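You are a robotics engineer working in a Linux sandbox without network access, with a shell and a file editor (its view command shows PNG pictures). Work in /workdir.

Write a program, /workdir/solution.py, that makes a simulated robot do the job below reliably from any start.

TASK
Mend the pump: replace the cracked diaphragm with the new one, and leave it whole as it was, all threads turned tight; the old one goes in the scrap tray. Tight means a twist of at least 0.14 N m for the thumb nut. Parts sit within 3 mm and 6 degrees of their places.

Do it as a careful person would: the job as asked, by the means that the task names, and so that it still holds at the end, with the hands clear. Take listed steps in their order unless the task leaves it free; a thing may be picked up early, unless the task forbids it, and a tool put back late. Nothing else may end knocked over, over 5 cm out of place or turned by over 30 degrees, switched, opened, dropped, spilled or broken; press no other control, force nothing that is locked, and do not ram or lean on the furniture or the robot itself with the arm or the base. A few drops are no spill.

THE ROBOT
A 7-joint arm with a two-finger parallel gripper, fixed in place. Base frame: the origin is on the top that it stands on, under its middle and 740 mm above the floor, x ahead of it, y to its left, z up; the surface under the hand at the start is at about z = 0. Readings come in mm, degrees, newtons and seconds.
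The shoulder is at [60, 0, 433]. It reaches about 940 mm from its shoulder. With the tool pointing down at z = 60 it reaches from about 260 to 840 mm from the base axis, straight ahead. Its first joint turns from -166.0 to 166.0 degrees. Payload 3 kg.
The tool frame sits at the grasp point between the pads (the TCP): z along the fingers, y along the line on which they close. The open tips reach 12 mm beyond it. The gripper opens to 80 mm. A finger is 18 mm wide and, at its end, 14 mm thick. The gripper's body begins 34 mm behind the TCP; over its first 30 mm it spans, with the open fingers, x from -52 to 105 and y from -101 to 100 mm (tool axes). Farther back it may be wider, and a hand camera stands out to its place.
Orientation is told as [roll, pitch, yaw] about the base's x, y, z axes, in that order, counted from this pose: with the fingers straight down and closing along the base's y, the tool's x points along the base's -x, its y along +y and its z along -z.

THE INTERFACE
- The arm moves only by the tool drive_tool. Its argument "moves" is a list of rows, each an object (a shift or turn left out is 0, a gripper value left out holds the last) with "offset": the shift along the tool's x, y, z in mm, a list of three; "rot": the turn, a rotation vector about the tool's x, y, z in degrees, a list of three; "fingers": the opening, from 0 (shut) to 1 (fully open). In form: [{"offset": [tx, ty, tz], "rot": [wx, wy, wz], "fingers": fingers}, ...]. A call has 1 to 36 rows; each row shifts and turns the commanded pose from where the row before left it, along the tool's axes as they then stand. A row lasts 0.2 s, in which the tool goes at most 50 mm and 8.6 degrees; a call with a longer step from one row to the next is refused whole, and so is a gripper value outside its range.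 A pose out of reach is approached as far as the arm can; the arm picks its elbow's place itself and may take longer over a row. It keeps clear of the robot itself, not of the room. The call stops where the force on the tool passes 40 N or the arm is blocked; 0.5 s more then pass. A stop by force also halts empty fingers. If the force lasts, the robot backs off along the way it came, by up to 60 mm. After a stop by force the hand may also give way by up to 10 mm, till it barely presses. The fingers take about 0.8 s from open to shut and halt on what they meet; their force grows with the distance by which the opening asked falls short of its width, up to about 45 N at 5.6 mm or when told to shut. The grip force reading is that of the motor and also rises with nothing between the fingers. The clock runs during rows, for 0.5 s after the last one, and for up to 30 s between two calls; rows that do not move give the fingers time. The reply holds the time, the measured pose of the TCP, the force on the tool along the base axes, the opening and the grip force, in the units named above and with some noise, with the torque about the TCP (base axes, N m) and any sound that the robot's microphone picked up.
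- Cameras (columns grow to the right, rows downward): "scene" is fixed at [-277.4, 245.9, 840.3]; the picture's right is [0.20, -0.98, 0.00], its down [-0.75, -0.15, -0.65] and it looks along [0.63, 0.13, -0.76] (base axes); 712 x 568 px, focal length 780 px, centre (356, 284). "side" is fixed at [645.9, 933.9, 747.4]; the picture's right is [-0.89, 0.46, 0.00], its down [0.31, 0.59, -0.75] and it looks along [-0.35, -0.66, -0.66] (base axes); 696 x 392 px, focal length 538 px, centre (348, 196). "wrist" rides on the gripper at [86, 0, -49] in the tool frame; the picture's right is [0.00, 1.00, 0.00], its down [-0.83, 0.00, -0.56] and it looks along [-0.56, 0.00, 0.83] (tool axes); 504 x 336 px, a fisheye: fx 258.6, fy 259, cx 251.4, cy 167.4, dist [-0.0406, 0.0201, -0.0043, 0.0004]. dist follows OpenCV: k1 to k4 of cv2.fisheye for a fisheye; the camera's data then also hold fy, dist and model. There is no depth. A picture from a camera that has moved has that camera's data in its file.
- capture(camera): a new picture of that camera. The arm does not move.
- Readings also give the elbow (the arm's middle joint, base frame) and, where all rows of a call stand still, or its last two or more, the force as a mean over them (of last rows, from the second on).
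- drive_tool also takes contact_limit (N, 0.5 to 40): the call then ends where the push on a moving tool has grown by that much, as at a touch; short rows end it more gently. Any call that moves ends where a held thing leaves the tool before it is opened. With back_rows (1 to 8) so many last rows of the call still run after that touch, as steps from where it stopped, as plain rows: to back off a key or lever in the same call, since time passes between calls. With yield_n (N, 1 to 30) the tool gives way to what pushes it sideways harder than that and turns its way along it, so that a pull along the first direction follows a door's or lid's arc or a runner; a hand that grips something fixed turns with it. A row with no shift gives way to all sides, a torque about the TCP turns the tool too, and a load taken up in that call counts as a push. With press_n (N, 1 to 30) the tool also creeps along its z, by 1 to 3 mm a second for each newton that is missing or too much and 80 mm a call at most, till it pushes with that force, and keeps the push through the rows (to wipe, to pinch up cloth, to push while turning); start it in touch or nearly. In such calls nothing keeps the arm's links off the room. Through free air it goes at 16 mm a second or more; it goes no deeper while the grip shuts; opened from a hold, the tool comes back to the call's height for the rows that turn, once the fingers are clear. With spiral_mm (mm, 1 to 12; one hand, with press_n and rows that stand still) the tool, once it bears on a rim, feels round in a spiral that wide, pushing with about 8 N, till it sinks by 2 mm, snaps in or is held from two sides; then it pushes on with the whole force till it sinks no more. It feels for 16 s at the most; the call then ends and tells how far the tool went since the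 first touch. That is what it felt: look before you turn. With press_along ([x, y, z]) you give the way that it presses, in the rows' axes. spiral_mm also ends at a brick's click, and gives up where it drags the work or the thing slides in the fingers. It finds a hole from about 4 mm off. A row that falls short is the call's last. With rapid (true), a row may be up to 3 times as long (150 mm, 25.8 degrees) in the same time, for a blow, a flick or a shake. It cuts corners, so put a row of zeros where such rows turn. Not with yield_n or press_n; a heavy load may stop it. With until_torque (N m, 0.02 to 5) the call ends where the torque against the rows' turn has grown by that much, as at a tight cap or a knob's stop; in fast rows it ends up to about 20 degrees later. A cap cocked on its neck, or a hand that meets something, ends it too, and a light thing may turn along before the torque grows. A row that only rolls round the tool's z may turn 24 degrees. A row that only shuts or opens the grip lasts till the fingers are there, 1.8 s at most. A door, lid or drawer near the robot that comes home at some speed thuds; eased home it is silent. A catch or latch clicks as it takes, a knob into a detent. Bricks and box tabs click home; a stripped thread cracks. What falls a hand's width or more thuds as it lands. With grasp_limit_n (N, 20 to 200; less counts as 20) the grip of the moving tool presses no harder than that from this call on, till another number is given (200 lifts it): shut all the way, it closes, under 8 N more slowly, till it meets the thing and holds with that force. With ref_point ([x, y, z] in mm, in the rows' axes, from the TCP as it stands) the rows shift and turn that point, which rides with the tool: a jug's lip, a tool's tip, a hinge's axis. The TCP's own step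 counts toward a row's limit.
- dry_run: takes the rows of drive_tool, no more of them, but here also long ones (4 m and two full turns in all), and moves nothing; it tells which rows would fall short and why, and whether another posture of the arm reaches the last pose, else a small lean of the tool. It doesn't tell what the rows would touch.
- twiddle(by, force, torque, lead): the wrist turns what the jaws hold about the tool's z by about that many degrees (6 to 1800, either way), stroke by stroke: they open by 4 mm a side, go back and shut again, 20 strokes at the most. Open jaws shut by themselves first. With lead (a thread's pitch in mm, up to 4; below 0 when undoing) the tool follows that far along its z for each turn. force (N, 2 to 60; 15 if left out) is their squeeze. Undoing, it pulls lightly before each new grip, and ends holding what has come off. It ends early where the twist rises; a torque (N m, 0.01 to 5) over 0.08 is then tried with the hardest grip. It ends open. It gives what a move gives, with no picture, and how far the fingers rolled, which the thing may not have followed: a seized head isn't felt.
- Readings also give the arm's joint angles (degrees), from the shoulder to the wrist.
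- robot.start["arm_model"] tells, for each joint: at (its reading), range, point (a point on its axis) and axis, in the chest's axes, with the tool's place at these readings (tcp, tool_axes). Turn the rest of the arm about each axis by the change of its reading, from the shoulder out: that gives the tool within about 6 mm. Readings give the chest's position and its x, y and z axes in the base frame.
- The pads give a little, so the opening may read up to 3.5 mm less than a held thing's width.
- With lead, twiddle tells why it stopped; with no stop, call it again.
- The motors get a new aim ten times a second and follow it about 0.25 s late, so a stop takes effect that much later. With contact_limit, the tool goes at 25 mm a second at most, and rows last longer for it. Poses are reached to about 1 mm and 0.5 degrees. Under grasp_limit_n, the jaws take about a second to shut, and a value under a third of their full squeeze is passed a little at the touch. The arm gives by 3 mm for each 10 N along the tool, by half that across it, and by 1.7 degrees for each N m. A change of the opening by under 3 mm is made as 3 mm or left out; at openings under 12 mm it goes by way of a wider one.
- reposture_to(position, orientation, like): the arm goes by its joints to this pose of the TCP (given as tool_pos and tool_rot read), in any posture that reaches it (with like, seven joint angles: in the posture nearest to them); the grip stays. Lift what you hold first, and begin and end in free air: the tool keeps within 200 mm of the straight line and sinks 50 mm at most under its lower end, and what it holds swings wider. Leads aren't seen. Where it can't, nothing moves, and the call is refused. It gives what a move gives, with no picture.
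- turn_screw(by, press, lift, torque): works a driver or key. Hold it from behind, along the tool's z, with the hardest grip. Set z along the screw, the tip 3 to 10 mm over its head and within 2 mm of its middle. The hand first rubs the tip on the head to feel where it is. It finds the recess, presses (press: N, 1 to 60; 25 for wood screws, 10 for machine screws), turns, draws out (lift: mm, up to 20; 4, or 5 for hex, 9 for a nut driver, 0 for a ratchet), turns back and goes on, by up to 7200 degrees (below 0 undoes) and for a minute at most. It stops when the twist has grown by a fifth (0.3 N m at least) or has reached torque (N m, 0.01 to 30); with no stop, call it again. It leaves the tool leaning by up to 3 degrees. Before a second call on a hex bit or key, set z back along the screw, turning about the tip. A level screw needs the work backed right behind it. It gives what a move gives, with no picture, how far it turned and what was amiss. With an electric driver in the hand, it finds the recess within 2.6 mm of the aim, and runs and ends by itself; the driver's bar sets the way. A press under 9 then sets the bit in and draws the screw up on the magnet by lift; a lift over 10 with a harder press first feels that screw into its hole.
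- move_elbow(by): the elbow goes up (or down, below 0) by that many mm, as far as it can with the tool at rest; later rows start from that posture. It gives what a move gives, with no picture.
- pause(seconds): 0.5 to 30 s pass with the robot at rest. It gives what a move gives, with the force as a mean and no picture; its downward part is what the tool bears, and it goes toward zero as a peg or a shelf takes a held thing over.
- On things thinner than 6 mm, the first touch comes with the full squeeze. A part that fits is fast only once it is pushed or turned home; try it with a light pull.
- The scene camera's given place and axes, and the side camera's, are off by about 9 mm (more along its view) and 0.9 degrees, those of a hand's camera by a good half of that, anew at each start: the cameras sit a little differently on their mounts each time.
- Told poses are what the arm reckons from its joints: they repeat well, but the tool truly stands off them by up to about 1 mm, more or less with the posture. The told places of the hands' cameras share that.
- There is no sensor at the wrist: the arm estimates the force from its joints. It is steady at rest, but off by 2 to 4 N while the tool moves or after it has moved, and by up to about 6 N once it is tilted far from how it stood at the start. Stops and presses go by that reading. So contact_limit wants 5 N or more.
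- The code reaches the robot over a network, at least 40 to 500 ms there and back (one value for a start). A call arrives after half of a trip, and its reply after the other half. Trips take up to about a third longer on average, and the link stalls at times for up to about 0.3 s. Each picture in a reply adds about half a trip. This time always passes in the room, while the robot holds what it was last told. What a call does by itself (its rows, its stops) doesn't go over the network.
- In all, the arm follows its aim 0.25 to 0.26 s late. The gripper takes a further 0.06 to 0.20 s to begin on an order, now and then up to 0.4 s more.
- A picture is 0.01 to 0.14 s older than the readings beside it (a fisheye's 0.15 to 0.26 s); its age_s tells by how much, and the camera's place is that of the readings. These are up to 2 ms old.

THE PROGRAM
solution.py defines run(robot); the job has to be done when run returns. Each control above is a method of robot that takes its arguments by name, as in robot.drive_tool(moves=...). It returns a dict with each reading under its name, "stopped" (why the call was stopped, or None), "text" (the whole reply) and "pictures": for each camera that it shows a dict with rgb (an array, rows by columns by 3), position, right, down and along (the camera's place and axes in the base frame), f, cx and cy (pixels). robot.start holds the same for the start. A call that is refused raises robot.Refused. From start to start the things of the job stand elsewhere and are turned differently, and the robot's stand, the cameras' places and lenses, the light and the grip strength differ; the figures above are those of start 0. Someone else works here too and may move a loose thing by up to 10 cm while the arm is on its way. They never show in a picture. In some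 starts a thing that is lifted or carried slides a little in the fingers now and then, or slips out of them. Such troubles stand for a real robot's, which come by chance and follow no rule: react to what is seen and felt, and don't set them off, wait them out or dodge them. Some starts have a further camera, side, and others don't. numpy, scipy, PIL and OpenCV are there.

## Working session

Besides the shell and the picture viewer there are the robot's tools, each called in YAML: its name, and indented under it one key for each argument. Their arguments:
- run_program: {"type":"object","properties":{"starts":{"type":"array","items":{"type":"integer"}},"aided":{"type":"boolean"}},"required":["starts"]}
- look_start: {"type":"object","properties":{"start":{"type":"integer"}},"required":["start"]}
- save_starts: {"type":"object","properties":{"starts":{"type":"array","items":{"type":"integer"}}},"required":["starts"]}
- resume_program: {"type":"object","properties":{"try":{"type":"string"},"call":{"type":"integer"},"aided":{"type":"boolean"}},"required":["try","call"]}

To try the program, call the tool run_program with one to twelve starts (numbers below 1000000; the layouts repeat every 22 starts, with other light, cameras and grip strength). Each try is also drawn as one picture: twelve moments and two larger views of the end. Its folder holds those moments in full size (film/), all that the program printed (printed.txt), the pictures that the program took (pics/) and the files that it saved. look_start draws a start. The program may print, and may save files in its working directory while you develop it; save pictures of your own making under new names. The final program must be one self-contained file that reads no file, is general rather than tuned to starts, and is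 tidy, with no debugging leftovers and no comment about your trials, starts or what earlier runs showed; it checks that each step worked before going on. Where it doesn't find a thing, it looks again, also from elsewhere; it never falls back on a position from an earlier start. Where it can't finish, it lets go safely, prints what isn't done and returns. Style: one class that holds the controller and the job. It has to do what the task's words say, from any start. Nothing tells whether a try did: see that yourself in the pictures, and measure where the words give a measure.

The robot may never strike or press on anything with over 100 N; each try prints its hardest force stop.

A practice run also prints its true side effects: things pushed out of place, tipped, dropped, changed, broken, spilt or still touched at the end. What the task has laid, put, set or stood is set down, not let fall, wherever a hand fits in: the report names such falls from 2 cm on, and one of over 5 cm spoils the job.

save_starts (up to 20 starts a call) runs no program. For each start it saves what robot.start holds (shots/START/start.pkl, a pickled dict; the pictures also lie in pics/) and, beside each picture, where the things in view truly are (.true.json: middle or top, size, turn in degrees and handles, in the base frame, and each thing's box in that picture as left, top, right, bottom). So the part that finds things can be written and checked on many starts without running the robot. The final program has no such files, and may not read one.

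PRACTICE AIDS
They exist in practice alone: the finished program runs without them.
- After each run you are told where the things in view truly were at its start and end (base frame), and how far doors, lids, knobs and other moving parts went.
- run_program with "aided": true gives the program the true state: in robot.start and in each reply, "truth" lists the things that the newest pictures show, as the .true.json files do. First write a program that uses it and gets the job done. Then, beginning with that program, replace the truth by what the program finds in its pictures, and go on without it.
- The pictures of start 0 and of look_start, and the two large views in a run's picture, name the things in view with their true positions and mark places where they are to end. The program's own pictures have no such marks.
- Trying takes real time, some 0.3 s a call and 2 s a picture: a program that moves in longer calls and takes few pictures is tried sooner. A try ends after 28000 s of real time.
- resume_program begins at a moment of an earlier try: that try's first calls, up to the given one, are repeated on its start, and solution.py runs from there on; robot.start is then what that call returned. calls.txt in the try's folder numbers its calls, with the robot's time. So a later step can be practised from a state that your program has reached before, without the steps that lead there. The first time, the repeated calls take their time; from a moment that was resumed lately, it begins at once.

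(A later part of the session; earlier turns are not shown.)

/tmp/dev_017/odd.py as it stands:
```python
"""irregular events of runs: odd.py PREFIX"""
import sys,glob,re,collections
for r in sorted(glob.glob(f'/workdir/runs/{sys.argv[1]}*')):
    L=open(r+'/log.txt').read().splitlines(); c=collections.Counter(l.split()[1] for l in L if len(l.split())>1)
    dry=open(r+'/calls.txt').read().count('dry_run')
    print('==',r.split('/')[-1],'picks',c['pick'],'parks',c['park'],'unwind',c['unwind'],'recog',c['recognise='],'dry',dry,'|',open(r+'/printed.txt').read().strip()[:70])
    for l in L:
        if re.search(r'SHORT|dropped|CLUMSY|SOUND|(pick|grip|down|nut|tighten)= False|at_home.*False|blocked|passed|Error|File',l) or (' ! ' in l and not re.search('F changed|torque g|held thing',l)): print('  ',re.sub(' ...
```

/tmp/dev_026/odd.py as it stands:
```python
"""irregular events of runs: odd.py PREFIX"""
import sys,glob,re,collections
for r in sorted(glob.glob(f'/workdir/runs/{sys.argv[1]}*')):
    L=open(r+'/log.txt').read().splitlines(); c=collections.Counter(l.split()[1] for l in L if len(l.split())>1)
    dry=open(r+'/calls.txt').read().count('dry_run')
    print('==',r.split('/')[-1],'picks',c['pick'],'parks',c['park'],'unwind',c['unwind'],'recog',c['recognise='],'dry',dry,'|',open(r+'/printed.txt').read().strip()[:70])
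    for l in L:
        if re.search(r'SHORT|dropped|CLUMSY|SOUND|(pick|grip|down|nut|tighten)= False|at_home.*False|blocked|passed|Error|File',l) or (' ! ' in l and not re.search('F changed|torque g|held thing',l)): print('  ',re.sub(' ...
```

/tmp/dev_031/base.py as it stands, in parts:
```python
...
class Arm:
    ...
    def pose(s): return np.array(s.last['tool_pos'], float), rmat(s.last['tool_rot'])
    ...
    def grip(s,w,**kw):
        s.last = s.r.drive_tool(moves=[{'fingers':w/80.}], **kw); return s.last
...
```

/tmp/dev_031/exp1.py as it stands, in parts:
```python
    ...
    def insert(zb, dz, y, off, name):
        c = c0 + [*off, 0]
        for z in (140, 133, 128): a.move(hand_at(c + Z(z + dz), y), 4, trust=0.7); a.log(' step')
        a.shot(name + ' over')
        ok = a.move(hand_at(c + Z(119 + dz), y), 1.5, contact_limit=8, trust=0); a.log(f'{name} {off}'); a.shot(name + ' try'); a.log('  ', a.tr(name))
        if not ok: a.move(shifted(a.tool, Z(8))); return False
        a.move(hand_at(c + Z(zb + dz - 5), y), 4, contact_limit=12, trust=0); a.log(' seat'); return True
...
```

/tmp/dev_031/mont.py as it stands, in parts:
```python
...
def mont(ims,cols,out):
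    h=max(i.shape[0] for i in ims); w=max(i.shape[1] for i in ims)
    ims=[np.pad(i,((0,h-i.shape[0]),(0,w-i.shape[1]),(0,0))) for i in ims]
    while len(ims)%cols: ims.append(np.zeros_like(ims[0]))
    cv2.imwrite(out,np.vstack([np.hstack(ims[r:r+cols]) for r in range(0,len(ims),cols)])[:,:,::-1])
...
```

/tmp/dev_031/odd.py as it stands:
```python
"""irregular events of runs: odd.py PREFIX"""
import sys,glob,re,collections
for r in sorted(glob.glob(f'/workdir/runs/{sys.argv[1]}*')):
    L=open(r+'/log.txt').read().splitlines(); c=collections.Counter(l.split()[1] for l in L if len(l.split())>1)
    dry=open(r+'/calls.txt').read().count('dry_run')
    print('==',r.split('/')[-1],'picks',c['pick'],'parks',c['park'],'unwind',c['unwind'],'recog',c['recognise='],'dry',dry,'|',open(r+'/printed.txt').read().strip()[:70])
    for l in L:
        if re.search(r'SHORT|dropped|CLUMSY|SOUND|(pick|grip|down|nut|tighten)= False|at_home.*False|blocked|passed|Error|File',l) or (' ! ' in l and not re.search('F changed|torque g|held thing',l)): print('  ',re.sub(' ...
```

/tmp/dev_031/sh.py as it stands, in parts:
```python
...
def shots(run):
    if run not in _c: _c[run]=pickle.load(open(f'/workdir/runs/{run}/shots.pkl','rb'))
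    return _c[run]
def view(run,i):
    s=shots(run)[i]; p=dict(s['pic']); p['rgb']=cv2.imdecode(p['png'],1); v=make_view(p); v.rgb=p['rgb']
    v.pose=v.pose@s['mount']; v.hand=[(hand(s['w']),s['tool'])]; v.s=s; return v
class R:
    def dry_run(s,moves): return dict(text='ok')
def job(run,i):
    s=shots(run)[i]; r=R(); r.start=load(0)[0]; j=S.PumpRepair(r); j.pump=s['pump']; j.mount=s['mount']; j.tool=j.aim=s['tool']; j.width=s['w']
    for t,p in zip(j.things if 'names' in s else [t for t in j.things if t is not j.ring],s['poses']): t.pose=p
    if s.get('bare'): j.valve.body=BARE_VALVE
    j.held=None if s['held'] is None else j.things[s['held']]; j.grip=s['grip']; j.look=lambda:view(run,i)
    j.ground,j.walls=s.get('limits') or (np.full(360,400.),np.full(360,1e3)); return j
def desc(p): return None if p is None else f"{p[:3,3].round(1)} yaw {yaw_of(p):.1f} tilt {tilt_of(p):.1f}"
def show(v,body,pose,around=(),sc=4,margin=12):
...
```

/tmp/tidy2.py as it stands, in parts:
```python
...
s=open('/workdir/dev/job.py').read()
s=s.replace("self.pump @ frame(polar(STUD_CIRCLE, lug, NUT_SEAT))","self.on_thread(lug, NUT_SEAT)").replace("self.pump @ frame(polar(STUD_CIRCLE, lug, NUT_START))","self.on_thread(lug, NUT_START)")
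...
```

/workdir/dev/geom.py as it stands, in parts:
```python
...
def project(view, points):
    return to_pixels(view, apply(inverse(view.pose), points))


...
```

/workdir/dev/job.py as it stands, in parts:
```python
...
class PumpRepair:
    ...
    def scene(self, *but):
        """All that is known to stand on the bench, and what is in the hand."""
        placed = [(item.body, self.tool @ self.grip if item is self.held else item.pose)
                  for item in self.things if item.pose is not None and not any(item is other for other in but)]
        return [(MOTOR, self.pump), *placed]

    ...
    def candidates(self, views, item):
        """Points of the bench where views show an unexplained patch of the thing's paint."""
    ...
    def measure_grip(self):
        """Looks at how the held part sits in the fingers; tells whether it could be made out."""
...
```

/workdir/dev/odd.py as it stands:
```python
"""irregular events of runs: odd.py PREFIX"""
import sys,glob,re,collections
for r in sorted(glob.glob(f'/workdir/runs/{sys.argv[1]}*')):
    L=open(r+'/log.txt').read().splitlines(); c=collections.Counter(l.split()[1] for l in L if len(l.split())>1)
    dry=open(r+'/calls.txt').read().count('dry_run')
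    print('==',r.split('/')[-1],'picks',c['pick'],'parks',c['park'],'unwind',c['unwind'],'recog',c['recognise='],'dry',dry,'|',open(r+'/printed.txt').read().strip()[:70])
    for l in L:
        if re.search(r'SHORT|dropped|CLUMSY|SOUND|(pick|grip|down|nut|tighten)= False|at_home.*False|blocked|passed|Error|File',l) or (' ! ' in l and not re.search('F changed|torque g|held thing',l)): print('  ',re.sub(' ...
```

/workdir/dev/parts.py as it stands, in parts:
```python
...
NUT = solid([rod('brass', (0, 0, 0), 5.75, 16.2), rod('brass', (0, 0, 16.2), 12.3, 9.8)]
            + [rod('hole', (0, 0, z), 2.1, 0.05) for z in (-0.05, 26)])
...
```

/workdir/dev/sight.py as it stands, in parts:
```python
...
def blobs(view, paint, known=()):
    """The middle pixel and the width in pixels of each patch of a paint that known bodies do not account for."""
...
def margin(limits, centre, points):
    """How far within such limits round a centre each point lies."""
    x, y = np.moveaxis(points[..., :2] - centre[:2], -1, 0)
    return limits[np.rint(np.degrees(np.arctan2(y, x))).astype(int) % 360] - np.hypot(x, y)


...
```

run_program:
  starts: [66,67,68,70,73,74,77,79,80,82,86]
  aided: true

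```text
start 66: the program ran to its end; ended at 975 s after 403 calls; force stops 0; side effects: none; picture: runs/032_start66/film.png
truly, at the start (base frame, mm): new diaphragm middle [294.0, 318.0, 6.0], turned -97.0 degrees; valve plate middle [406.0, 371.0, 100.0], turned -135.0 degrees; seal ring middle [400.0, 378.0, 107.0], turned -135.0 degrees; pump head middle [406.0, 371.0, 121.0], turned -135.0 degrees; thumb nut middle [428.0, 350.0, 131.0], turned -135.0 degrees; thumb nut middle [410.0, 417.0, 131.0], turned -135.0 degrees; thumb nut middle [361.0, 368.0, 131.0], turned -135.0 degrees; cracked diaphragm middle [406.0, 371.0, 86.0], turned -135.0 degrees; scrap top [223.0, 131.0, 4.0], turned -132.0 degrees
truly, at the end (base frame, mm): new diaphragm middle [403.0, 387.0, 86.0], turned -15.0 degrees; valve plate middle [407.0, 371.0, 100.0], turned -135.0 degrees; seal ring middle [401.0, 379.0, 106.0], turned -135.0 degrees; pump head middle [406.0, 371.0, 120.0], turned -135.0 degrees; thumb nut middle [428.0, 350.0, 130.0], turned 51.0 degrees; thumb nut middle [410.0, 417.0, 130.0], turned 146.0 degrees; thumb nut middle [361.0, 368.0, 130.0], turned 125.0 degrees; cracked diaphragm middle [231.0, 126.0, 10.0], turned -126.0 degrees; scrap top [223.0, 131.0, 4.0], turned -132.0 degrees; leaflet middle [609.0, 254.0, 133.0], turned -137.0 degrees; scrap tray middle [223.0, 131.0, 14.0], turned -132.0 degrees
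The pump is mended.

start 67: the program ran to its end; ended at 878 s after 387 calls; force stops 0; side effects: none; picture: runs/032_start67/film.png
truly, at the start (base frame, mm): new diaphragm middle [337.0, 339.0, 6.0], turned 178.0 degrees; valve plate middle [230.0, 406.0, 100.0], turned 45.0 degrees; seal ring middle [237.0, 400.0, 107.0], turned 45.0 degrees; pump head middle [230.0, 406.0, 121.0], turned 45.0 degrees; thumb nut middle [209.0, 428.0, 131.0], turned 45.0 degrees; thumb nut middle [226.0, 361.0, 131.0], turned 45.0 degrees; thumb nut middle [275.0, 410.0, 131.0], turned 45.0 degrees; cracked diaphragm middle [230.0, 406.0, 86.0], turned 45.0 degrees; scrap top [414.0, 647.0, 4.0], turned 48.0 degrees
truly, at the end (base frame, mm): new diaphragm middle [235.0, 390.0, 86.0], turned 165.0 degrees; valve plate middle [229.0, 407.0, 100.0], turned 45.0 degrees; seal ring middle [236.0, 401.0, 106.0], turned 45.0 degrees; pump head middle [229.0, 407.0, 120.0], turned 45.0 degrees; thumb nut middle [209.0, 428.0, 130.0], turned -129.0 degrees; thumb nut middle [226.0, 361.0, 130.0], turned -36.0 degrees; thumb nut middle [275.0, 410.0, 130.0], turned -53.0 degrees; cracked diaphragm middle [404.0, 648.0, 10.0], turned 77.0 degrees; scrap top [414.0, 647.0, 4.0], turned 48.0 degrees; leaflet middle [89.0, 525.0, 133.0], turned 44.0 degrees; scrap tray middle [414.0, 647.0, 14.0], turned 48.0 degrees
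The pump is mended.

start 68: the program ran to its end; ended at 846 s after 427 calls; force stops 0; side effects: none; picture: runs/032_start68/film.png
truly, at the start (base frame, mm): new diaphragm middle [699.0, 495.0, 6.0], turned 20.0 degrees; valve plate middle [477.0, 301.0, 100.0], turned -135.0 degrees; seal ring middle [470.0, 308.0, 107.0], turned -135.0 degrees; pump head middle [477.0, 301.0, 121.0], turned -135.0 degrees; thumb nut middle [499.0, 279.0, 131.0], turned -135.0 degrees; thumb nut middle [481.0, 346.0, 131.0], turned -135.0 degrees; thumb nut middle [432.0, 297.0, 131.0], turned -135.0 degrees; cracked diaphragm middle [477.0, 301.0, 86.0], turned -135.0 degrees; scrap top [293.0, 60.0, 4.0], turned -132.0 degrees
truly, at the end (base frame, mm): new diaphragm middle [462.0, 305.0, 86.0], turned 105.0 degrees; valve plate middle [478.0, 301.0, 100.0], turned -135.0 degrees; seal ring middle [471.0, 309.0, 106.0], turned -135.0 degrees; pump head middle [477.0, 301.0, 120.0], turned -135.0 degrees; thumb nut middle [499.0, 279.0, 130.0], turned 36.0 degrees; thumb nut middle [481.0, 346.0, 130.0], turned -105.0 degrees; thumb nut middle [432.0, 297.0, 130.0], turned 140.0 degrees; cracked diaphragm middle [316.0, 67.0, 10.0], turned 151.0 degrees; scrap top [293.0, 60.0, 4.0], turned -132.0 degrees; leaflet middle [625.0, 107.0, 133.0], turned -133.0 degrees; scrap tray middle [293.0, 60.0, 14.0], turned -132.0 degrees
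The pump is mended.

start 70: the program ran to its end; ended at 1015 s after 488 calls; force stops 0; side effects: none; picture: runs/032_start70/film.png
truly, at the start (base frame, mm): new diaphragm middle [271.0, 24.0, 6.0], turned 52.0 degrees; valve plate middle [301.0, 265.0, 100.0], turned 45.0 degrees; seal ring middle [308.0, 258.0, 107.0], turned 45.0 degrees; pump head middle [301.0, 265.0, 121.0], turned 45.0 degrees; thumb nut middle [279.0, 286.0, 131.0], turned 45.0 degrees; thumb nut middle [297.0, 220.0, 131.0], turned 45.0 degrees; thumb nut middle [346.0, 269.0, 131.0], turned 45.0 degrees; cracked diaphragm middle [301.0, 265.0, 86.0], turned 45.0 degrees; scrap top [484.0, 506.0, 4.0], turned 48.0 degrees
truly, at the end (base frame, mm): new diaphragm middle [300.0, 265.0, 86.0], turned 45.0 degrees; valve plate middle [301.0, 266.0, 100.0], turned 45.0 degrees; seal ring middle [307.0, 259.0, 106.0], turned 45.0 degrees; pump head middle [300.0, 264.0, 120.0], turned 45.0 degrees; thumb nut middle [279.0, 286.0, 130.0], turned -133.0 degrees; thumb nut middle [297.0, 220.0, 130.0], turned -6.0 degrees; thumb nut middle [346.0, 269.0, 130.0], turned -61.0 degrees; cracked diaphragm middle [476.0, 509.0, 10.0], turned 65.0 degrees; scrap top [484.0, 506.0, 4.0], turned 48.0 degrees; leaflet middle [175.0, 505.0, 133.0], turned 55.0 degrees; scrap tray middle [484.0, 506.0, 14.0], turned 48.0 degrees
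The pump is mended.

start 73: the program ran to its end; ended at 206 s after 89 calls; force stops 0; side effects: none; picture: runs/032_start73/film.png
truly, at the start (base frame, mm): new diaphragm middle [496.0, 461.0, 6.0], turned 139.0 degrees; valve plate middle [406.0, 371.0, 100.0], turned -135.0 degrees; seal ring middle [400.0, 378.0, 107.0], turned -135.0 degrees; pump head middle [406.0, 371.0, 121.0], turned -135.0 degrees; thumb nut middle [428.0, 350.0, 131.0], turned -135.0 degrees; thumb nut middle [410.0, 417.0, 131.0], turned -135.0 degrees; thumb nut middle [361.0, 368.0, 131.0], turned -135.0 degrees; cracked diaphragm middle [406.0, 371.0, 86.0], turned -135.0 degrees; scrap top [223.0, 131.0, 4.0], turned -132.0 degrees
truly, at the end (base frame, mm): new diaphragm middle [496.0, 461.0, 6.0], turned 139.0 degrees; valve plate middle [406.0, 371.0, 100.0], turned -135.0 degrees; seal ring middle [400.0, 378.0, 107.0], turned -135.0 degrees; pump head middle [406.0, 371.0, 121.0], turned -135.0 degrees; thumb nut middle [249.0, 310.0, 13.0], turned -44.0 degrees; thumb nut middle [244.0, 231.0, 12.0], turned -92.0 degrees; thumb nut middle [361.0, 368.0, 131.0], turned -135.0 degrees; cracked diaphragm middle [406.0, 371.0, 86.0], turned -135.0 degrees; scrap top [223.0, 131.0, 4.0], turned -132.0 degrees; scrap tray middle [223.0, 131.0, 14.0], turned -132.0 degrees
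Stopped: the thumb nut is not to be found. Not done: take the pump apart; lay the cracked diaphragm in the scrap tray; fit the new diaphragm, the valve plate and the head; turn the thumb nuts tight.

start 74: the program ran to its end; ended at 873 s after 550 calls; force stops 0; side effects: none; picture: runs/032_start74/film.png
truly, at the start (base frame, mm): new diaphragm middle [394.0, 364.0, 6.0], turned 79.0 degrees; valve plate middle [336.0, 442.0, 100.0], turned -135.0 degrees; pump head middle [336.0, 442.0, 121.0], turned -135.0 degrees; thumb nut middle [357.0, 421.0, 131.0], turned -135.0 degrees; thumb nut middle [339.0, 488.0, 131.0], turned -135.0 degrees; thumb nut middle [290.0, 439.0, 131.0], turned -135.0 degrees; cracked diaphragm middle [336.0, 442.0, 86.0], turned -135.0 degrees; scrap top [152.0, 201.0, 4.0], turned -132.0 degrees; leaflet middle [563.0, 216.0, 133.0], turned -133.0 degrees
truly, at the end (base frame, mm): new diaphragm middle [319.0, 447.0, 86.0], turned 105.0 degrees; valve plate middle [336.0, 443.0, 100.0], turned -135.0 degrees; pump head middle [335.0, 442.0, 120.0], turned -135.0 degrees; thumb nut middle [357.0, 421.0, 130.0], turned 102.0 degrees; thumb nut middle [339.0, 488.0, 130.0], turned 115.0 degrees; thumb nut middle [290.0, 439.0, 130.0], turned 92.0 degrees; cracked diaphragm middle [157.0, 213.0, 10.0], turned 155.0 degrees; scrap top [152.0, 201.0, 4.0], turned -132.0 degrees; leaflet middle [563.0, 216.0, 133.0], turned -133.0 degrees; scrap tray middle [152.0, 201.0, 14.0], turned -132.0 degrees
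The pump is mended.

start 77: the program ran to its end; ended at 891 s after 403 calls; force stops 0; side effects: none; picture: runs/032_start77/film.png
truly, at the start (base frame, mm): new diaphragm middle [506.0, 488.0, 6.0], turned 116.0 degrees; valve plate middle [477.0, 301.0, 100.0], turned -135.0 degrees; seal ring middle [470.0, 307.0, 107.0], turned -135.0 degrees; pump head middle [477.0, 301.0, 121.0], turned -135.0 degrees; thumb nut middle [499.0, 279.0, 131.0], turned -135.0 degrees; thumb nut middle [481.0, 346.0, 131.0], turned -135.0 degrees; thumb nut middle [432.0, 297.0, 131.0], turned -135.0 degrees; cracked diaphragm middle [477.0, 301.0, 86.0], turned -135.0 degrees; scrap top [293.0, 60.0, 4.0], turned -132.0 degrees; scrap tray middle [293.0, 60.0, 14.0], turned -132.0 degrees; filter carton middle [382.0, -318.0, 45.0], turned -139.0 degrees; leaflet middle [715.0, 140.0, 133.0], turned -118.0 degrees
truly, at the end (base frame, mm): new diaphragm middle [477.0, 300.0, 86.0], turned -135.0 degrees; valve plate middle [478.0, 300.0, 100.0], turned -135.0 degrees; pump head middle [477.0, 301.0, 120.0], turned -135.0 degrees; thumb nut middle [499.0, 279.0, 130.0], turned 58.0 degrees; thumb nut middle [481.0, 346.0, 130.0], turned -137.0 degrees; thumb nut middle [432.0, 297.0, 130.0], turned 135.0 degrees; cracked diaphragm middle [317.0, 67.0, 10.0], turned 152.0 degrees; scrap top [293.0, 60.0, 4.0], turned -132.0 degrees; leaflet middle [715.0, 140.0, 133.0], turned -118.0 degrees; scrap tray middle [293.0, 60.0, 14.0], turned -132.0 degrees
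The pump is mended.

start 79: the program ran to its end; ended at 771 s after 393 calls; force stops 0; side effects: none; picture: runs/032_start79/film.png
truly, at the start (base frame, mm): new diaphragm middle [269.0, 242.0, 6.0], turned -87.0 degrees; valve plate middle [336.0, 371.0, 100.0], turned 45.0 degrees; seal ring middle [343.0, 364.0, 107.0], turned 45.0 degrees; pump head middle [336.0, 371.0, 121.0], turned 45.0 degrees; thumb nut middle [315.0, 393.0, 131.0], turned 45.0 degrees; thumb nut middle [333.0, 326.0, 131.0], turned 45.0 degrees; thumb nut middle [382.0, 375.0, 131.0], turned 45.0 degrees; cracked diaphragm middle [336.0, 371.0, 86.0], turned 45.0 degrees; scrap top [520.0, 612.0, 4.0], turned 48.0 degrees
truly, at the end (base frame, mm): new diaphragm middle [352.0, 367.0, 86.0], turned -75.0 degrees; valve plate middle [336.0, 372.0, 100.0], turned 45.0 degrees; seal ring middle [343.0, 365.0, 106.0], turned 45.0 degrees; pump head middle [335.0, 371.0, 120.0], turned 45.0 degrees; thumb nut middle [315.0, 393.0, 130.0], turned -143.0 degrees; thumb nut middle [333.0, 326.0, 130.0], turned 6.0 degrees; thumb nut middle [382.0, 375.0, 130.0], turned -34.0 degrees; cracked diaphragm middle [511.0, 615.0, 10.0], turned 68.0 degrees; scrap top [520.0, 612.0, 4.0], turned 48.0 degrees; leaflet middle [203.0, 684.0, 133.0], turned 42.0 degrees; scrap tray middle [520.0, 612.0, 14.0], turned 48.0 degrees
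The pump is mended.

start 80: the program ran to its end; ended at 778 s after 392 calls; force stops 0; side effects: none; picture: runs/032_start80/film.png
truly, at the start (base frame, mm): new diaphragm middle [517.0, 205.0, 6.0], turned 17.0 degrees; valve plate middle [477.0, 301.0, 100.0], turned -135.0 degrees; pump head middle [477.0, 301.0, 121.0], turned -135.0 degrees; thumb nut middle [499.0, 279.0, 131.0], turned -135.0 degrees; thumb nut middle [481.0, 346.0, 131.0], turned -135.0 degrees; thumb nut middle [432.0, 297.0, 131.0], turned -135.0 degrees; cracked diaphragm middle [477.0, 301.0, 86.0], turned -135.0 degrees; scrap top [293.0, 60.0, 4.0], turned -132.0 degrees; leaflet middle [633.0, 45.0, 133.0], turned -138.0 degrees
truly, at the end (base frame, mm): new diaphragm middle [473.0, 317.0, 86.0], turned -15.0 degrees; valve plate middle [478.0, 301.0, 100.0], turned -135.0 degrees; pump head middle [477.0, 300.0, 120.0], turned -135.0 degrees; thumb nut middle [499.0, 279.0, 130.0], turned 40.0 degrees; thumb nut middle [481.0, 346.0, 130.0], turned 176.0 degrees; thumb nut middle [432.0, 297.0, 130.0], turned 127.0 degrees; cracked diaphragm middle [293.0, 50.0, 10.0], turned 179.0 degrees; scrap top [293.0, 60.0, 4.0], turned -132.0 degrees; leaflet middle [633.0, 45.0, 133.0], turned -138.0 degrees; scrap tray middle [293.0, 60.0, 14.0], turned -132.0 degrees
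The pump is mended.

start 82: the program ran to its end; ended at 764 s after 389 calls; force stops 0; side effects: none; picture: runs/032_start82/film.png
truly, at the start (base frame, mm): new diaphragm middle [295.0, -125.0, 6.0], turned 108.0 degrees; valve plate middle [450.0, -75.0, 100.0], turned 0.0 degrees; seal ring middle [450.0, -85.0, 107.0], turned 0.0 degrees; pump head middle [450.0, -75.0, 121.0], turned 0.0 degrees; thumb nut middle [450.0, -45.0, 131.0], turned 0.0 degrees; thumb nut middle [415.0, -105.0, 131.0], turned 0.0 degrees; thumb nut middle [485.0, -105.0, 131.0], turned 0.0 degrees; cracked diaphragm middle [450.0, -75.0, 86.0], turned 0.0 degrees; scrap top [750.0, -35.0, 4.0], turned 3.0 degrees; leaflet middle [458.0, 230.0, 133.0], turned -2.0 degrees
truly, at the end (base frame, mm): new diaphragm middle [441.0, -90.0, 86.0], turned 120.0 degrees; valve plate middle [450.0, -75.0, 100.0], turned 0.0 degrees; seal ring middle [451.0, -85.0, 106.0], turned -1.0 degrees; pump head middle [450.0, -76.0, 120.0], turned -1.0 degrees; thumb nut middle [450.0, -45.0, 130.0], turned 168.0 degrees; thumb nut middle [415.0, -105.0, 130.0], turned -40.0 degrees; thumb nut middle [485.0, -105.0, 130.0], turned -3.0 degrees; cracked diaphragm middle [746.0, -26.0, 10.0], turned 12.0 degrees; scrap top [750.0, -35.0, 4.0], turned 3.0 degrees; leaflet middle [458.0, 230.0, 133.0], turned -2.0 degrees; scrap tray middle [750.0, -35.0, 14.0], turned 3.0 degrees
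The pump is mended.

start 86: the program ran to its end; ended at 1025 s after 583 calls; force stops 0; side effects: none; picture: runs/032_start86/film.png
truly, at the start (base frame, mm): new diaphragm middle [12.0, 347.0, 6.0], turned 13.0 degrees; valve plate middle [75.0, 500.0, 100.0], turned 90.0 degrees; pump head middle [75.0, 500.0, 121.0], turned 90.0 degrees; thumb nut middle [45.0, 500.0, 131.0], turned 90.0 degrees; thumb nut middle [105.0, 465.0, 131.0], turned 90.0 degrees; thumb nut middle [105.0, 535.0, 131.0], turned 90.0 degrees; cracked diaphragm middle [75.0, 500.0, 86.0], turned 90.0 degrees; scrap top [35.0, 800.0, 4.0], turned 93.0 degrees; leaflet middle [-222.0, 478.0, 133.0], turned 97.0 degrees
truly, at the end (base frame, mm): new diaphragm middle [90.0, 508.0, 86.0], turned -30.0 degrees; valve plate middle [75.0, 501.0, 100.0], turned 90.0 degrees; seal ring middle [85.0, 501.0, 106.0], turned 90.0 degrees; pump head middle [75.0, 499.0, 120.0], turned 90.0 degrees; thumb nut middle [45.0, 500.0, 130.0], turned -78.0 degrees; thumb nut middle [105.0, 465.0, 130.0], turned 72.0 degrees; thumb nut middle [105.0, 535.0, 130.0], turned 62.0 degrees; cracked diaphragm middle [23.0, 797.0, 10.0], turned 106.0 degrees; scrap top [32.0, 796.0, 4.0], turned 93.0 degrees; leaflet middle [-222.0, 478.0, 133.0], turned 97.0 degrees; scrap tray middle [32.0, 796.0, 14.0], turned 93.0 degrees
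The pump is mended.
```

```bash
cd /workdir && python3 dev/odd.py 032 && cat runs/032_start73/log.txt | cut -c1-150
```

```text
== 032_start66 picks 9 parks 5 unwind 1 recog 6 dry 23 | The pump is mended.
== 032_start67 picks 9 parks 5 unwind 1 recog 6 dry 15 | The pump is mended.
== 032_start68 picks 10 parks 6 unwind 1 recog 7 dry 33 | The pump is mended.
== 032_start70 picks 14 parks 8 unwind 1 recog 14 dry 24 | The pump is mended.
   708 dropped= True 
   708 start_nut= False 
   736 dropped= True 
   736 start_nut= False 
   776 start_nut= False 
   794 ! [463.4, 308.2, 37.1] 83 w 0.0 q -3 -57 SHORT
   797 dropped= True 
   797 pick= False w23.5
   833 start_nut= False 
== 032_start73 picks 0 parks 2 unwind 0 recog 8 dry 2 | Stopped: the thumb nut is not to be found. Not done: take the pump apa
   168 SOUND thud
   169 dropped= True 
== 032_start74 picks 11 parks 6 unwind 0 recog 9 dry 143 | The pump is mended.
   464 pick= False w55.5
== 032_start77 picks 10 parks 5 unwind 1 recog 8 dry 16 | The pump is mended.
   398 pick= False w55.6
== 032_start79 picks 9 parks 5 unwind 2 recog 6 dry 15 | The pump is mended.
== 032_start80 picks 9 parks 5 unwind 1 recog 6 dry 16 | The pump is mended.
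== 032_start82 picks 9 parks 5 unwind 0 recog 6 dry 15 | The pump is mended.
== 032_start86 picks 18 parks 13 unwind 0 recog 9 dry 32 | The pump is mended.
   428 pick= False w55.4
   663 start_nut= False 
   691 start_nut= False 
   719 start_nut= False 
   748 start_nut= False 
   776 start_nut= False 
   806 start_nut= False 
   835 start_nut= False 
   866 start_nut= False 
0 survey
21  recognise= #0 new 0.74(503.4,468.9,0.0 y20.2 t0.0) 
21  recognise= #1 new 0.77(503.6,468.2,0.0 y20.0 t0.0) 
21  recognise= #2 new 0.00 
21  recognise= #0 scrap 0.85(222.8,130.3,0.0 y48.8 t0.0) 
21  recognise= #1 scrap 0.00 
21  recognise= #2 scrap 0.79(220.1,127.9,-0.0 y47.5 t0.0) 
21 survey=  (399.9,377.8,0.0 y-134.7 t0.0) mount [-4.4 -3.9 -0.9]
21 unscrew thumb 90
86  pull_test= False F 1.8 z 153.5
87  bring thumb  
87   park
87    measure_grip= True #6 (-0.3,0.3,25.2 y0.0 t1.1v) w24.1
91    set_down (248.5,310.6,25.2 y-256.2 t1.1v) 0
93     measure_grip= True #8 (-0.2,-0.7,25.6 y-0.0 t0.5v) w24.1
96     ! [249.0, 310.6, 25.7] 104 w 24.1 q -1 -46 row 7: F changed by 
102   locate= thumb #9 (249.9,309.1,0.0 y-255.9 t0.0)
102 unscrew thumb 210
165  pull_test= False F 1.3 z 153.4
166  bring thumb  
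166   park
166    measure_grip= True #10 (1.6,0.3,24.0 y-0.0 t1.3v) w24.1
168    ! [401.2, 387.5, 176.9] -154 w 0.0 q 30 -140 row 4: the held thing left the tool; the commanded pose is n
168    SOUND thud
169    dropped= True 
172   recognise= #11#12 thumb 0.00 
175   recognise= #13#14 thumb 0.00 
204 withdraw
```

View /workdir/runs/032_start73/film.png

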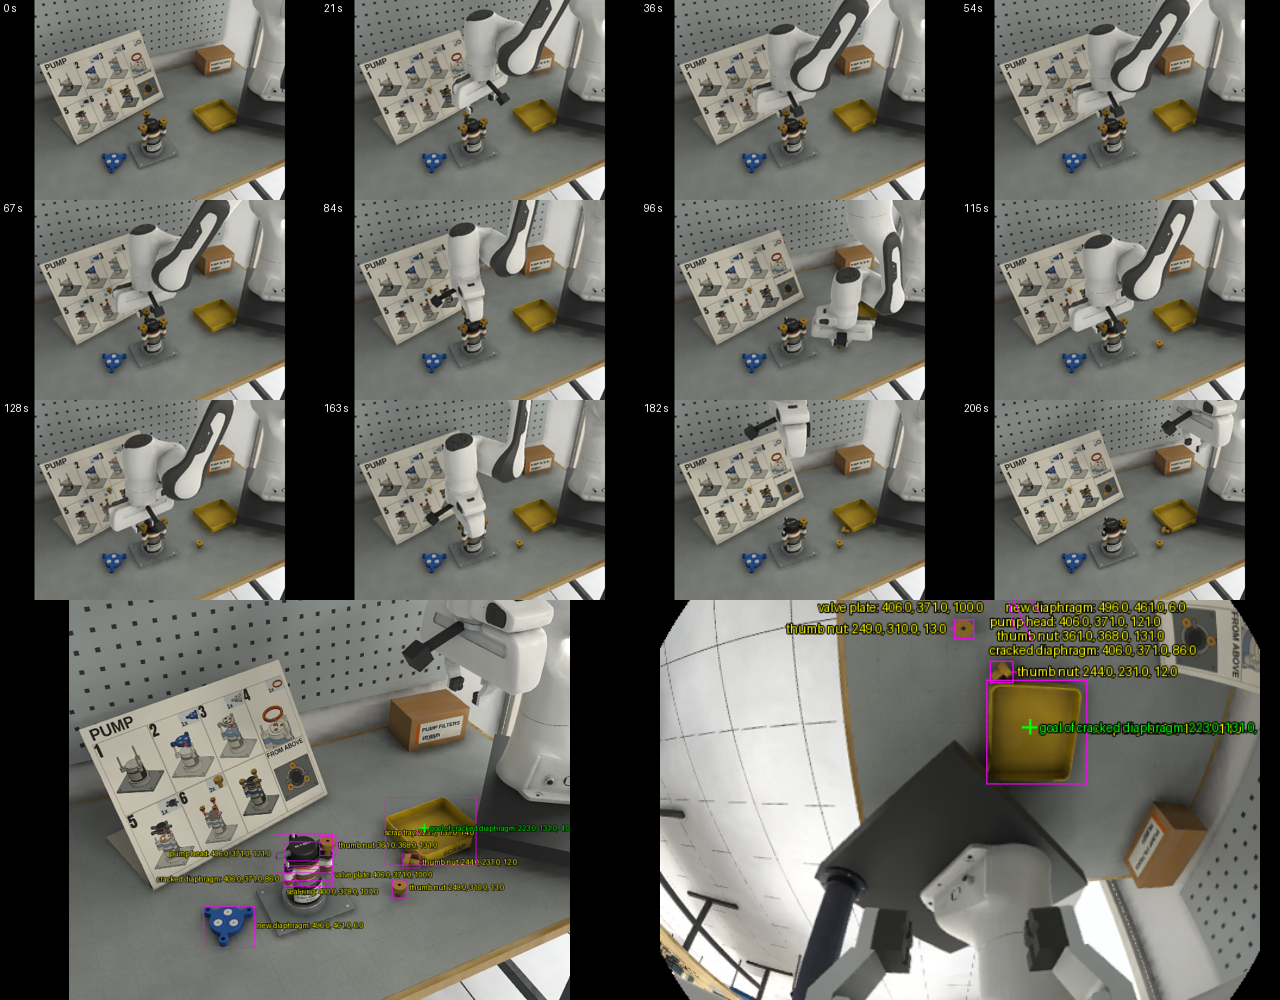

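```bash
cd /workdir && sed -n '/^6[2-9][0-9] /,/^89[0-9] /p' runs/032_start86/log.txt | cut -c1-130 | head -110
```

```text
630 screw_on thumb 330
632  locate= thumb #73 (9.3,651.7,0.0 y-220.8 t0.0)
632  pick thumb #73
632   best_grip= thumb (9.3,651.7,26.0 y-225.0 t0.0v) 37 
643  start_nut 330
648   measure_grip= True #75 (3.1,-0.2,23.9 y-4.2 t0.5v) w23.8
648   park
648    measure_grip= True #76 (3.1,-0.3,23.9 y-4.2 t0.4v) w23.8
653    set_down (88.4,336.8,23.9 y-230.2 t0.4v) 0
655     measure_grip= True #78 (-0.7,0.1,25.5 y-4.2 t0.6v) w23.8
658     ! [88.1, 336.4, 25.9] 130 w 23.8 q 19 35 row 7: F changed by 
663  start_nut= False 
664  locate= thumb #79 (87.7,336.2,0.0 y-225.7 t0.0)
664  pick thumb #79
664   best_grip= thumb (87.7,336.2,26.0 y-225.0 t0.0v) 37 
672  start_nut 330
678   measure_grip= True #81 (3.0,-0.3,23.6 y0.7 t0.7v) w23.8
678   park
678    measure_grip= True #82 (3.1,-0.3,23.6 y0.7 t0.9v) w23.8
682    set_down (88.6,336.5,23.6 y-230.2 t0.9v) 0
684     measure_grip= True #84 (-1.6,-0.1,25.5 y0.7 t0.2v) w23.8
687     ! [88.4, 336.8, 25.9] 130 w 23.8 q 40 27 row 7: F changed by 
691  start_nut= False 
692  locate= thumb #85 (87.7,336.9,0.0 y-230.9 t0.0)
692  pick thumb #85
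692   best_grip= thumb (87.7,336.9,26.0 y-225.0 t0.0v) 36 
701  start_nut 330
706   measure_grip= True #87 (3.3,-0.3,23.7 y5.8 t0.4v) w24.1
706   park
706    measure_grip= True #88 (3.3,-0.3,23.6 y5.8 t0.5v) w24.1
710    set_down (88.3,336.8,23.6 y-230.2 t0.5v) 0
712     measure_grip= True #90 (-0.8,-0.4,25.2 y5.8 t0.4v) w24.1
716     ! [88.1, 336.6, 25.4] 130 w 24.1 q 38 28 row 7: F changed by 
719  start_nut= False 
720  locate= thumb #91 (88.1,336.2,0.0 y-235.6 t0.0)
720  pick thumb #91
720   best_grip= thumb (88.1,336.2,26.0 y-225.0 t0.0v) 36 
729  start_nut 330
734   measure_grip= True #93 (2.9,-0.4,23.5 y10.6 t0.1v) w24.1
734   park
734    measure_grip= True #94 (2.9,-0.3,23.5 y10.6 t0.2v) w24.1
739    set_down (88.5,336.6,23.5 y-230.2 t0.2v) 0
741     measure_grip= True #96 (-1.7,0.0,25.1 y10.6 t0.5v) w24.1
744     ! [88.6, 336.7, 25.7] 130 w 24.1 q 36 29 row 7: F changed by 
748  start_nut= False 
749  locate= thumb #97 (88.1,336.6,0.0 y-240.8 t0.0)
749  pick thumb #97
749   best_grip= thumb (88.1,336.6,26.0 y-225.0 t0.0v) 36 
757  start_nut 330
762   measure_grip= True #99 (3.5,0.2,23.4 y16.1 t0.2v) w24.1
762   park
762    measure_grip= True #100 (3.6,0.3,23.4 y16.1 t0.2v) w24.1
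767    set_down (88.5,337.3,23.4 y-230.2 t0.2v) 0
769     measure_grip= True #102 (-1.0,-0.1,25.2 y16.1 t0.4v) w24.1
772     ! [88.5, 337.5, 25.5] 130 w 24.1 q 33 30 row 7: F changed by 
776  start_nut= False 
777  locate= thumb #103 (88.5,337.2,0.0 y-246.0 t0.0)
777  pick thumb #103
777   best_grip= thumb (88.5,337.2,26.0 y-225.0 t0.0v) 36 
786  start_nut 330
791   measure_grip= True #105 (3.1,-0.1,24.1 y21.0 t0.6v) w23.8
791   park
791    measure_grip= True #106 (3.1,0.1,24.0 y21.0 t0.4v) w23.8
796    set_down (88.8,336.9,24.0 y-230.2 t0.4v) 0
798     measure_grip= True #108 (-1.3,0.2,26.0 y21.0 t0.3v) w23.8
801     ! [88.9, 337.0, 26.1] 130 w 23.8 q 28 32 row 7: F changed by 
806  start_nut= False 
807  locate= thumb #109 (88.3,336.6,0.0 y-250.8 t0.0)
807  pick thumb #109
807   best_grip= thumb (88.3,336.6,26.0 y-225.0 t0.0v) 37 
816  start_nut 330
821   measure_grip= True #111 (4.0,-0.5,23.7 y25.9 t0.8v) w23.8
821   park
821    measure_grip= True #112 (3.9,-0.3,23.7 y25.9 t0.6v) w23.8
826    set_down (88.0,337.2,23.7 y-230.2 t0.6v) 0
827     measure_grip= True #114 (-0.5,-0.3,25.3 y25.9 t0.3v) w23.8
831     ! [88.1, 337.4, 25.4] 130 w 23.8 q 18 36 row 7: F changed by 
835  start_nut= False 
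836  locate= thumb #115 (87.8,336.8,0.0 y-256.3 t0.0)
836  pick thumb #115
836   best_grip= thumb (87.8,336.8,26.0 y-225.0 t0.0v) 37 
846  start_nut 330
851   measure_grip= True #117 (3.0,0.1,24.3 y31.5 t0.3v) w23.8
851   park
851    measure_grip= True #118 (3.0,0.0,24.4 y31.5 t0.1v) w23.8
856    set_down (88.6,336.8,24.4 y-230.2 t0.1v) 0
858     measure_grip= True #120 (-1.0,-0.3,25.7 y31.5 t0.5v) w23.8
861     ! [88.9, 336.9, 26.2] 130 w 23.8 q 15 37 row 7: F changed by 
866  start_nut= False 
867  locate= thumb #121 (88.6,336.9,0.0 y-261.9 t0.0)
867  pick thumb #121
867   best_grip= thumb (88.6,336.9,26.0 y-225.0 t0.0v) 36 
876  start_nut 330
881   measure_grip= True #123 (2.2,0.1,24.3 y36.9 t0.5v) w23.8
886   ! [104.9, 533.3, 149.7] -98 w 23.8 q 52 -138 row 7: F changed by 
891   pull_test= True F -12.6 z 149.0
```

```bash
cd /workdir && cat > /tmp/t40.py <<'EOF'
import sys; sys.path.insert(0,'/workdir/dev')
from sh import *
run='032_start73'
T=np.array([244,231,12.])
ims=[]
for i in range(11,len(shots(run))):
    v=view(run,i); j=job(run,i); nut=j.nuts[1]
    px=project(v,T); 
    b=blobs(v,'brass',j.scene(nut))
    near=[(m.round(),round(w*np.linalg.norm(T-v.pose[:3,3])/v.focal[0],1)) for m,w in b if np.linalg.norm(m-px)<25]
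    print(i,px.round(),near,[c.round() for c in j.candidates([v],nut)], round(float(margin(j.ground,j.pump[:3,3],T))), round(float(margin(j.walls,j.pump[:3,3],T))))
    if 30<px[0]<470 and 30<px[1]<305:
        x,y=px.astype(int); ims.append(cv2.resize(v.rgb[y-30:y+30,x-30:x+30],None,fx=4,fy=4,interpolation=cv2.INTER_CUBIC))
mont(ims,5,'/workdir/v/m.png')
EOF
python3 /tmp/t40.py
```

```text
Traceback (most recent call last):
  File "/tmp/t40.py", line 7, in <module>
    v=view(run,i); j=job(run,i); nut=j.nuts[1]
                     ~~~^^^^^^^
  File "/workdir/dev/sh.py", line 19, in job
    s=shots(run)[i]; r=R(); r.start=load(0)[0]; j=S.PumpRepair(r); j.pump=s['pump']; j.mount=s['mount']; j.tool=j.aim=s['tool']; j.width=s['w']
                                                  ~~~~~~~~~~~~^^^
  File "/workdir/solution.py", line 753, in __init__
    self.robot, self.troubles = robot, (RuntimeError, ValueError, robot.Refused)
                                                                  ^^^^^^^^^^^^^
AttributeError: 'R' object has no attribute 'Refused'
```

```bash
cd /workdir && sed -i 's/^class R:/class R:\n    Refused=KeyError/' dev/sh.py && python3 /tmp/t40.py && cp v/m.png v/m73.png && cat > /tmp/t41.py <<'EOF'
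import sys; sys.path.insert(0,'/workdir/dev')
from sh import *
run='032_start86'
ims=[]
for i in (75,78,111,114):
    v=view(run,i); j=job(run,i); nut=j.held
    g0=j.grip.copy(); ok=j.measure_grip(); 
    print(i,desc(g0),'->',desc(j.grip), [ (t['name'],t.get('middle')) for t in (v.s['truth'] or []) if 'nut' in t['name']], j.tool[:3,3])
    ims.append(show(v,NUT,j.tool@j.grip,j.scene(nut),sc=5,margin=25))
H=max(i.shape[0] for i in ims); W=max(i.shape[1] for i in ims)
ims=[cv2.copyMakeBorder(i,0,H-i.shape[0],0,W-i.shape[1],0) for i in ims]
mont(ims,2,'/workdir/v/m.png')
EOF
python3 /tmp/t41.py
```

```text
11 [301. 253.] [] [] 216 786
12 [449.  97.] [] [] 216 786
13 [441. 102.] [] [] 216 786
14 [ 269. -108.] [] [] 216 786
15 [131.  35.] [] [] 216 786
16 [355.  -3.] [(array([352.,   1.]), np.float64(7.6))] [] 216 786
17 [270. 176.] [] [] 216 786
18 [114.  73.] [] [] 216 786
19 [337. -46.] [] [] 216 786
20 [307. 179.] [] [] 216 786
21 [244.  99.] [] [] 216 786
22 [226.  47.] [] [] 216 786
23 [284.  61.] [] [] 216 786
75 [-0.2 -0.1 25.8] yaw -4.2 tilt 179.6 -> [ 3.1 -0.2 23.9] yaw -4.2 tilt 179.5 [('thumb nut', None), ('thumb nut', None), ('thumb nut', None)] [104.8 535.1 167. ]
78 [ 3.1 -0.3 23.9] yaw -4.2 tilt 179.6 -> [-0.7  0.1 25.5] yaw -4.2 tilt 179.4 [('thumb nut', None), ('thumb nut', None), ('thumb nut', None)] [ 88.6 337.5  55.7]
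111 [ 0.4 -0.  25.8] yaw 25.9 tilt 179.6 -> [ 4.  -0.5 23.7] yaw 25.9 tilt 179.2 [('thumb nut', None), ('thumb nut', None), ('thumb nut', None)] [105.1 535.5 166.9]
114 [ 3.9 -0.3 23.7] yaw 25.9 tilt 179.4 -> [-0.5 -0.3 25.3] yaw 25.9 tilt 179.7 [('thumb nut', None), ('thumb nut', None), ('thumb nut', None)] [ 87.8 337.3  55.2]
```

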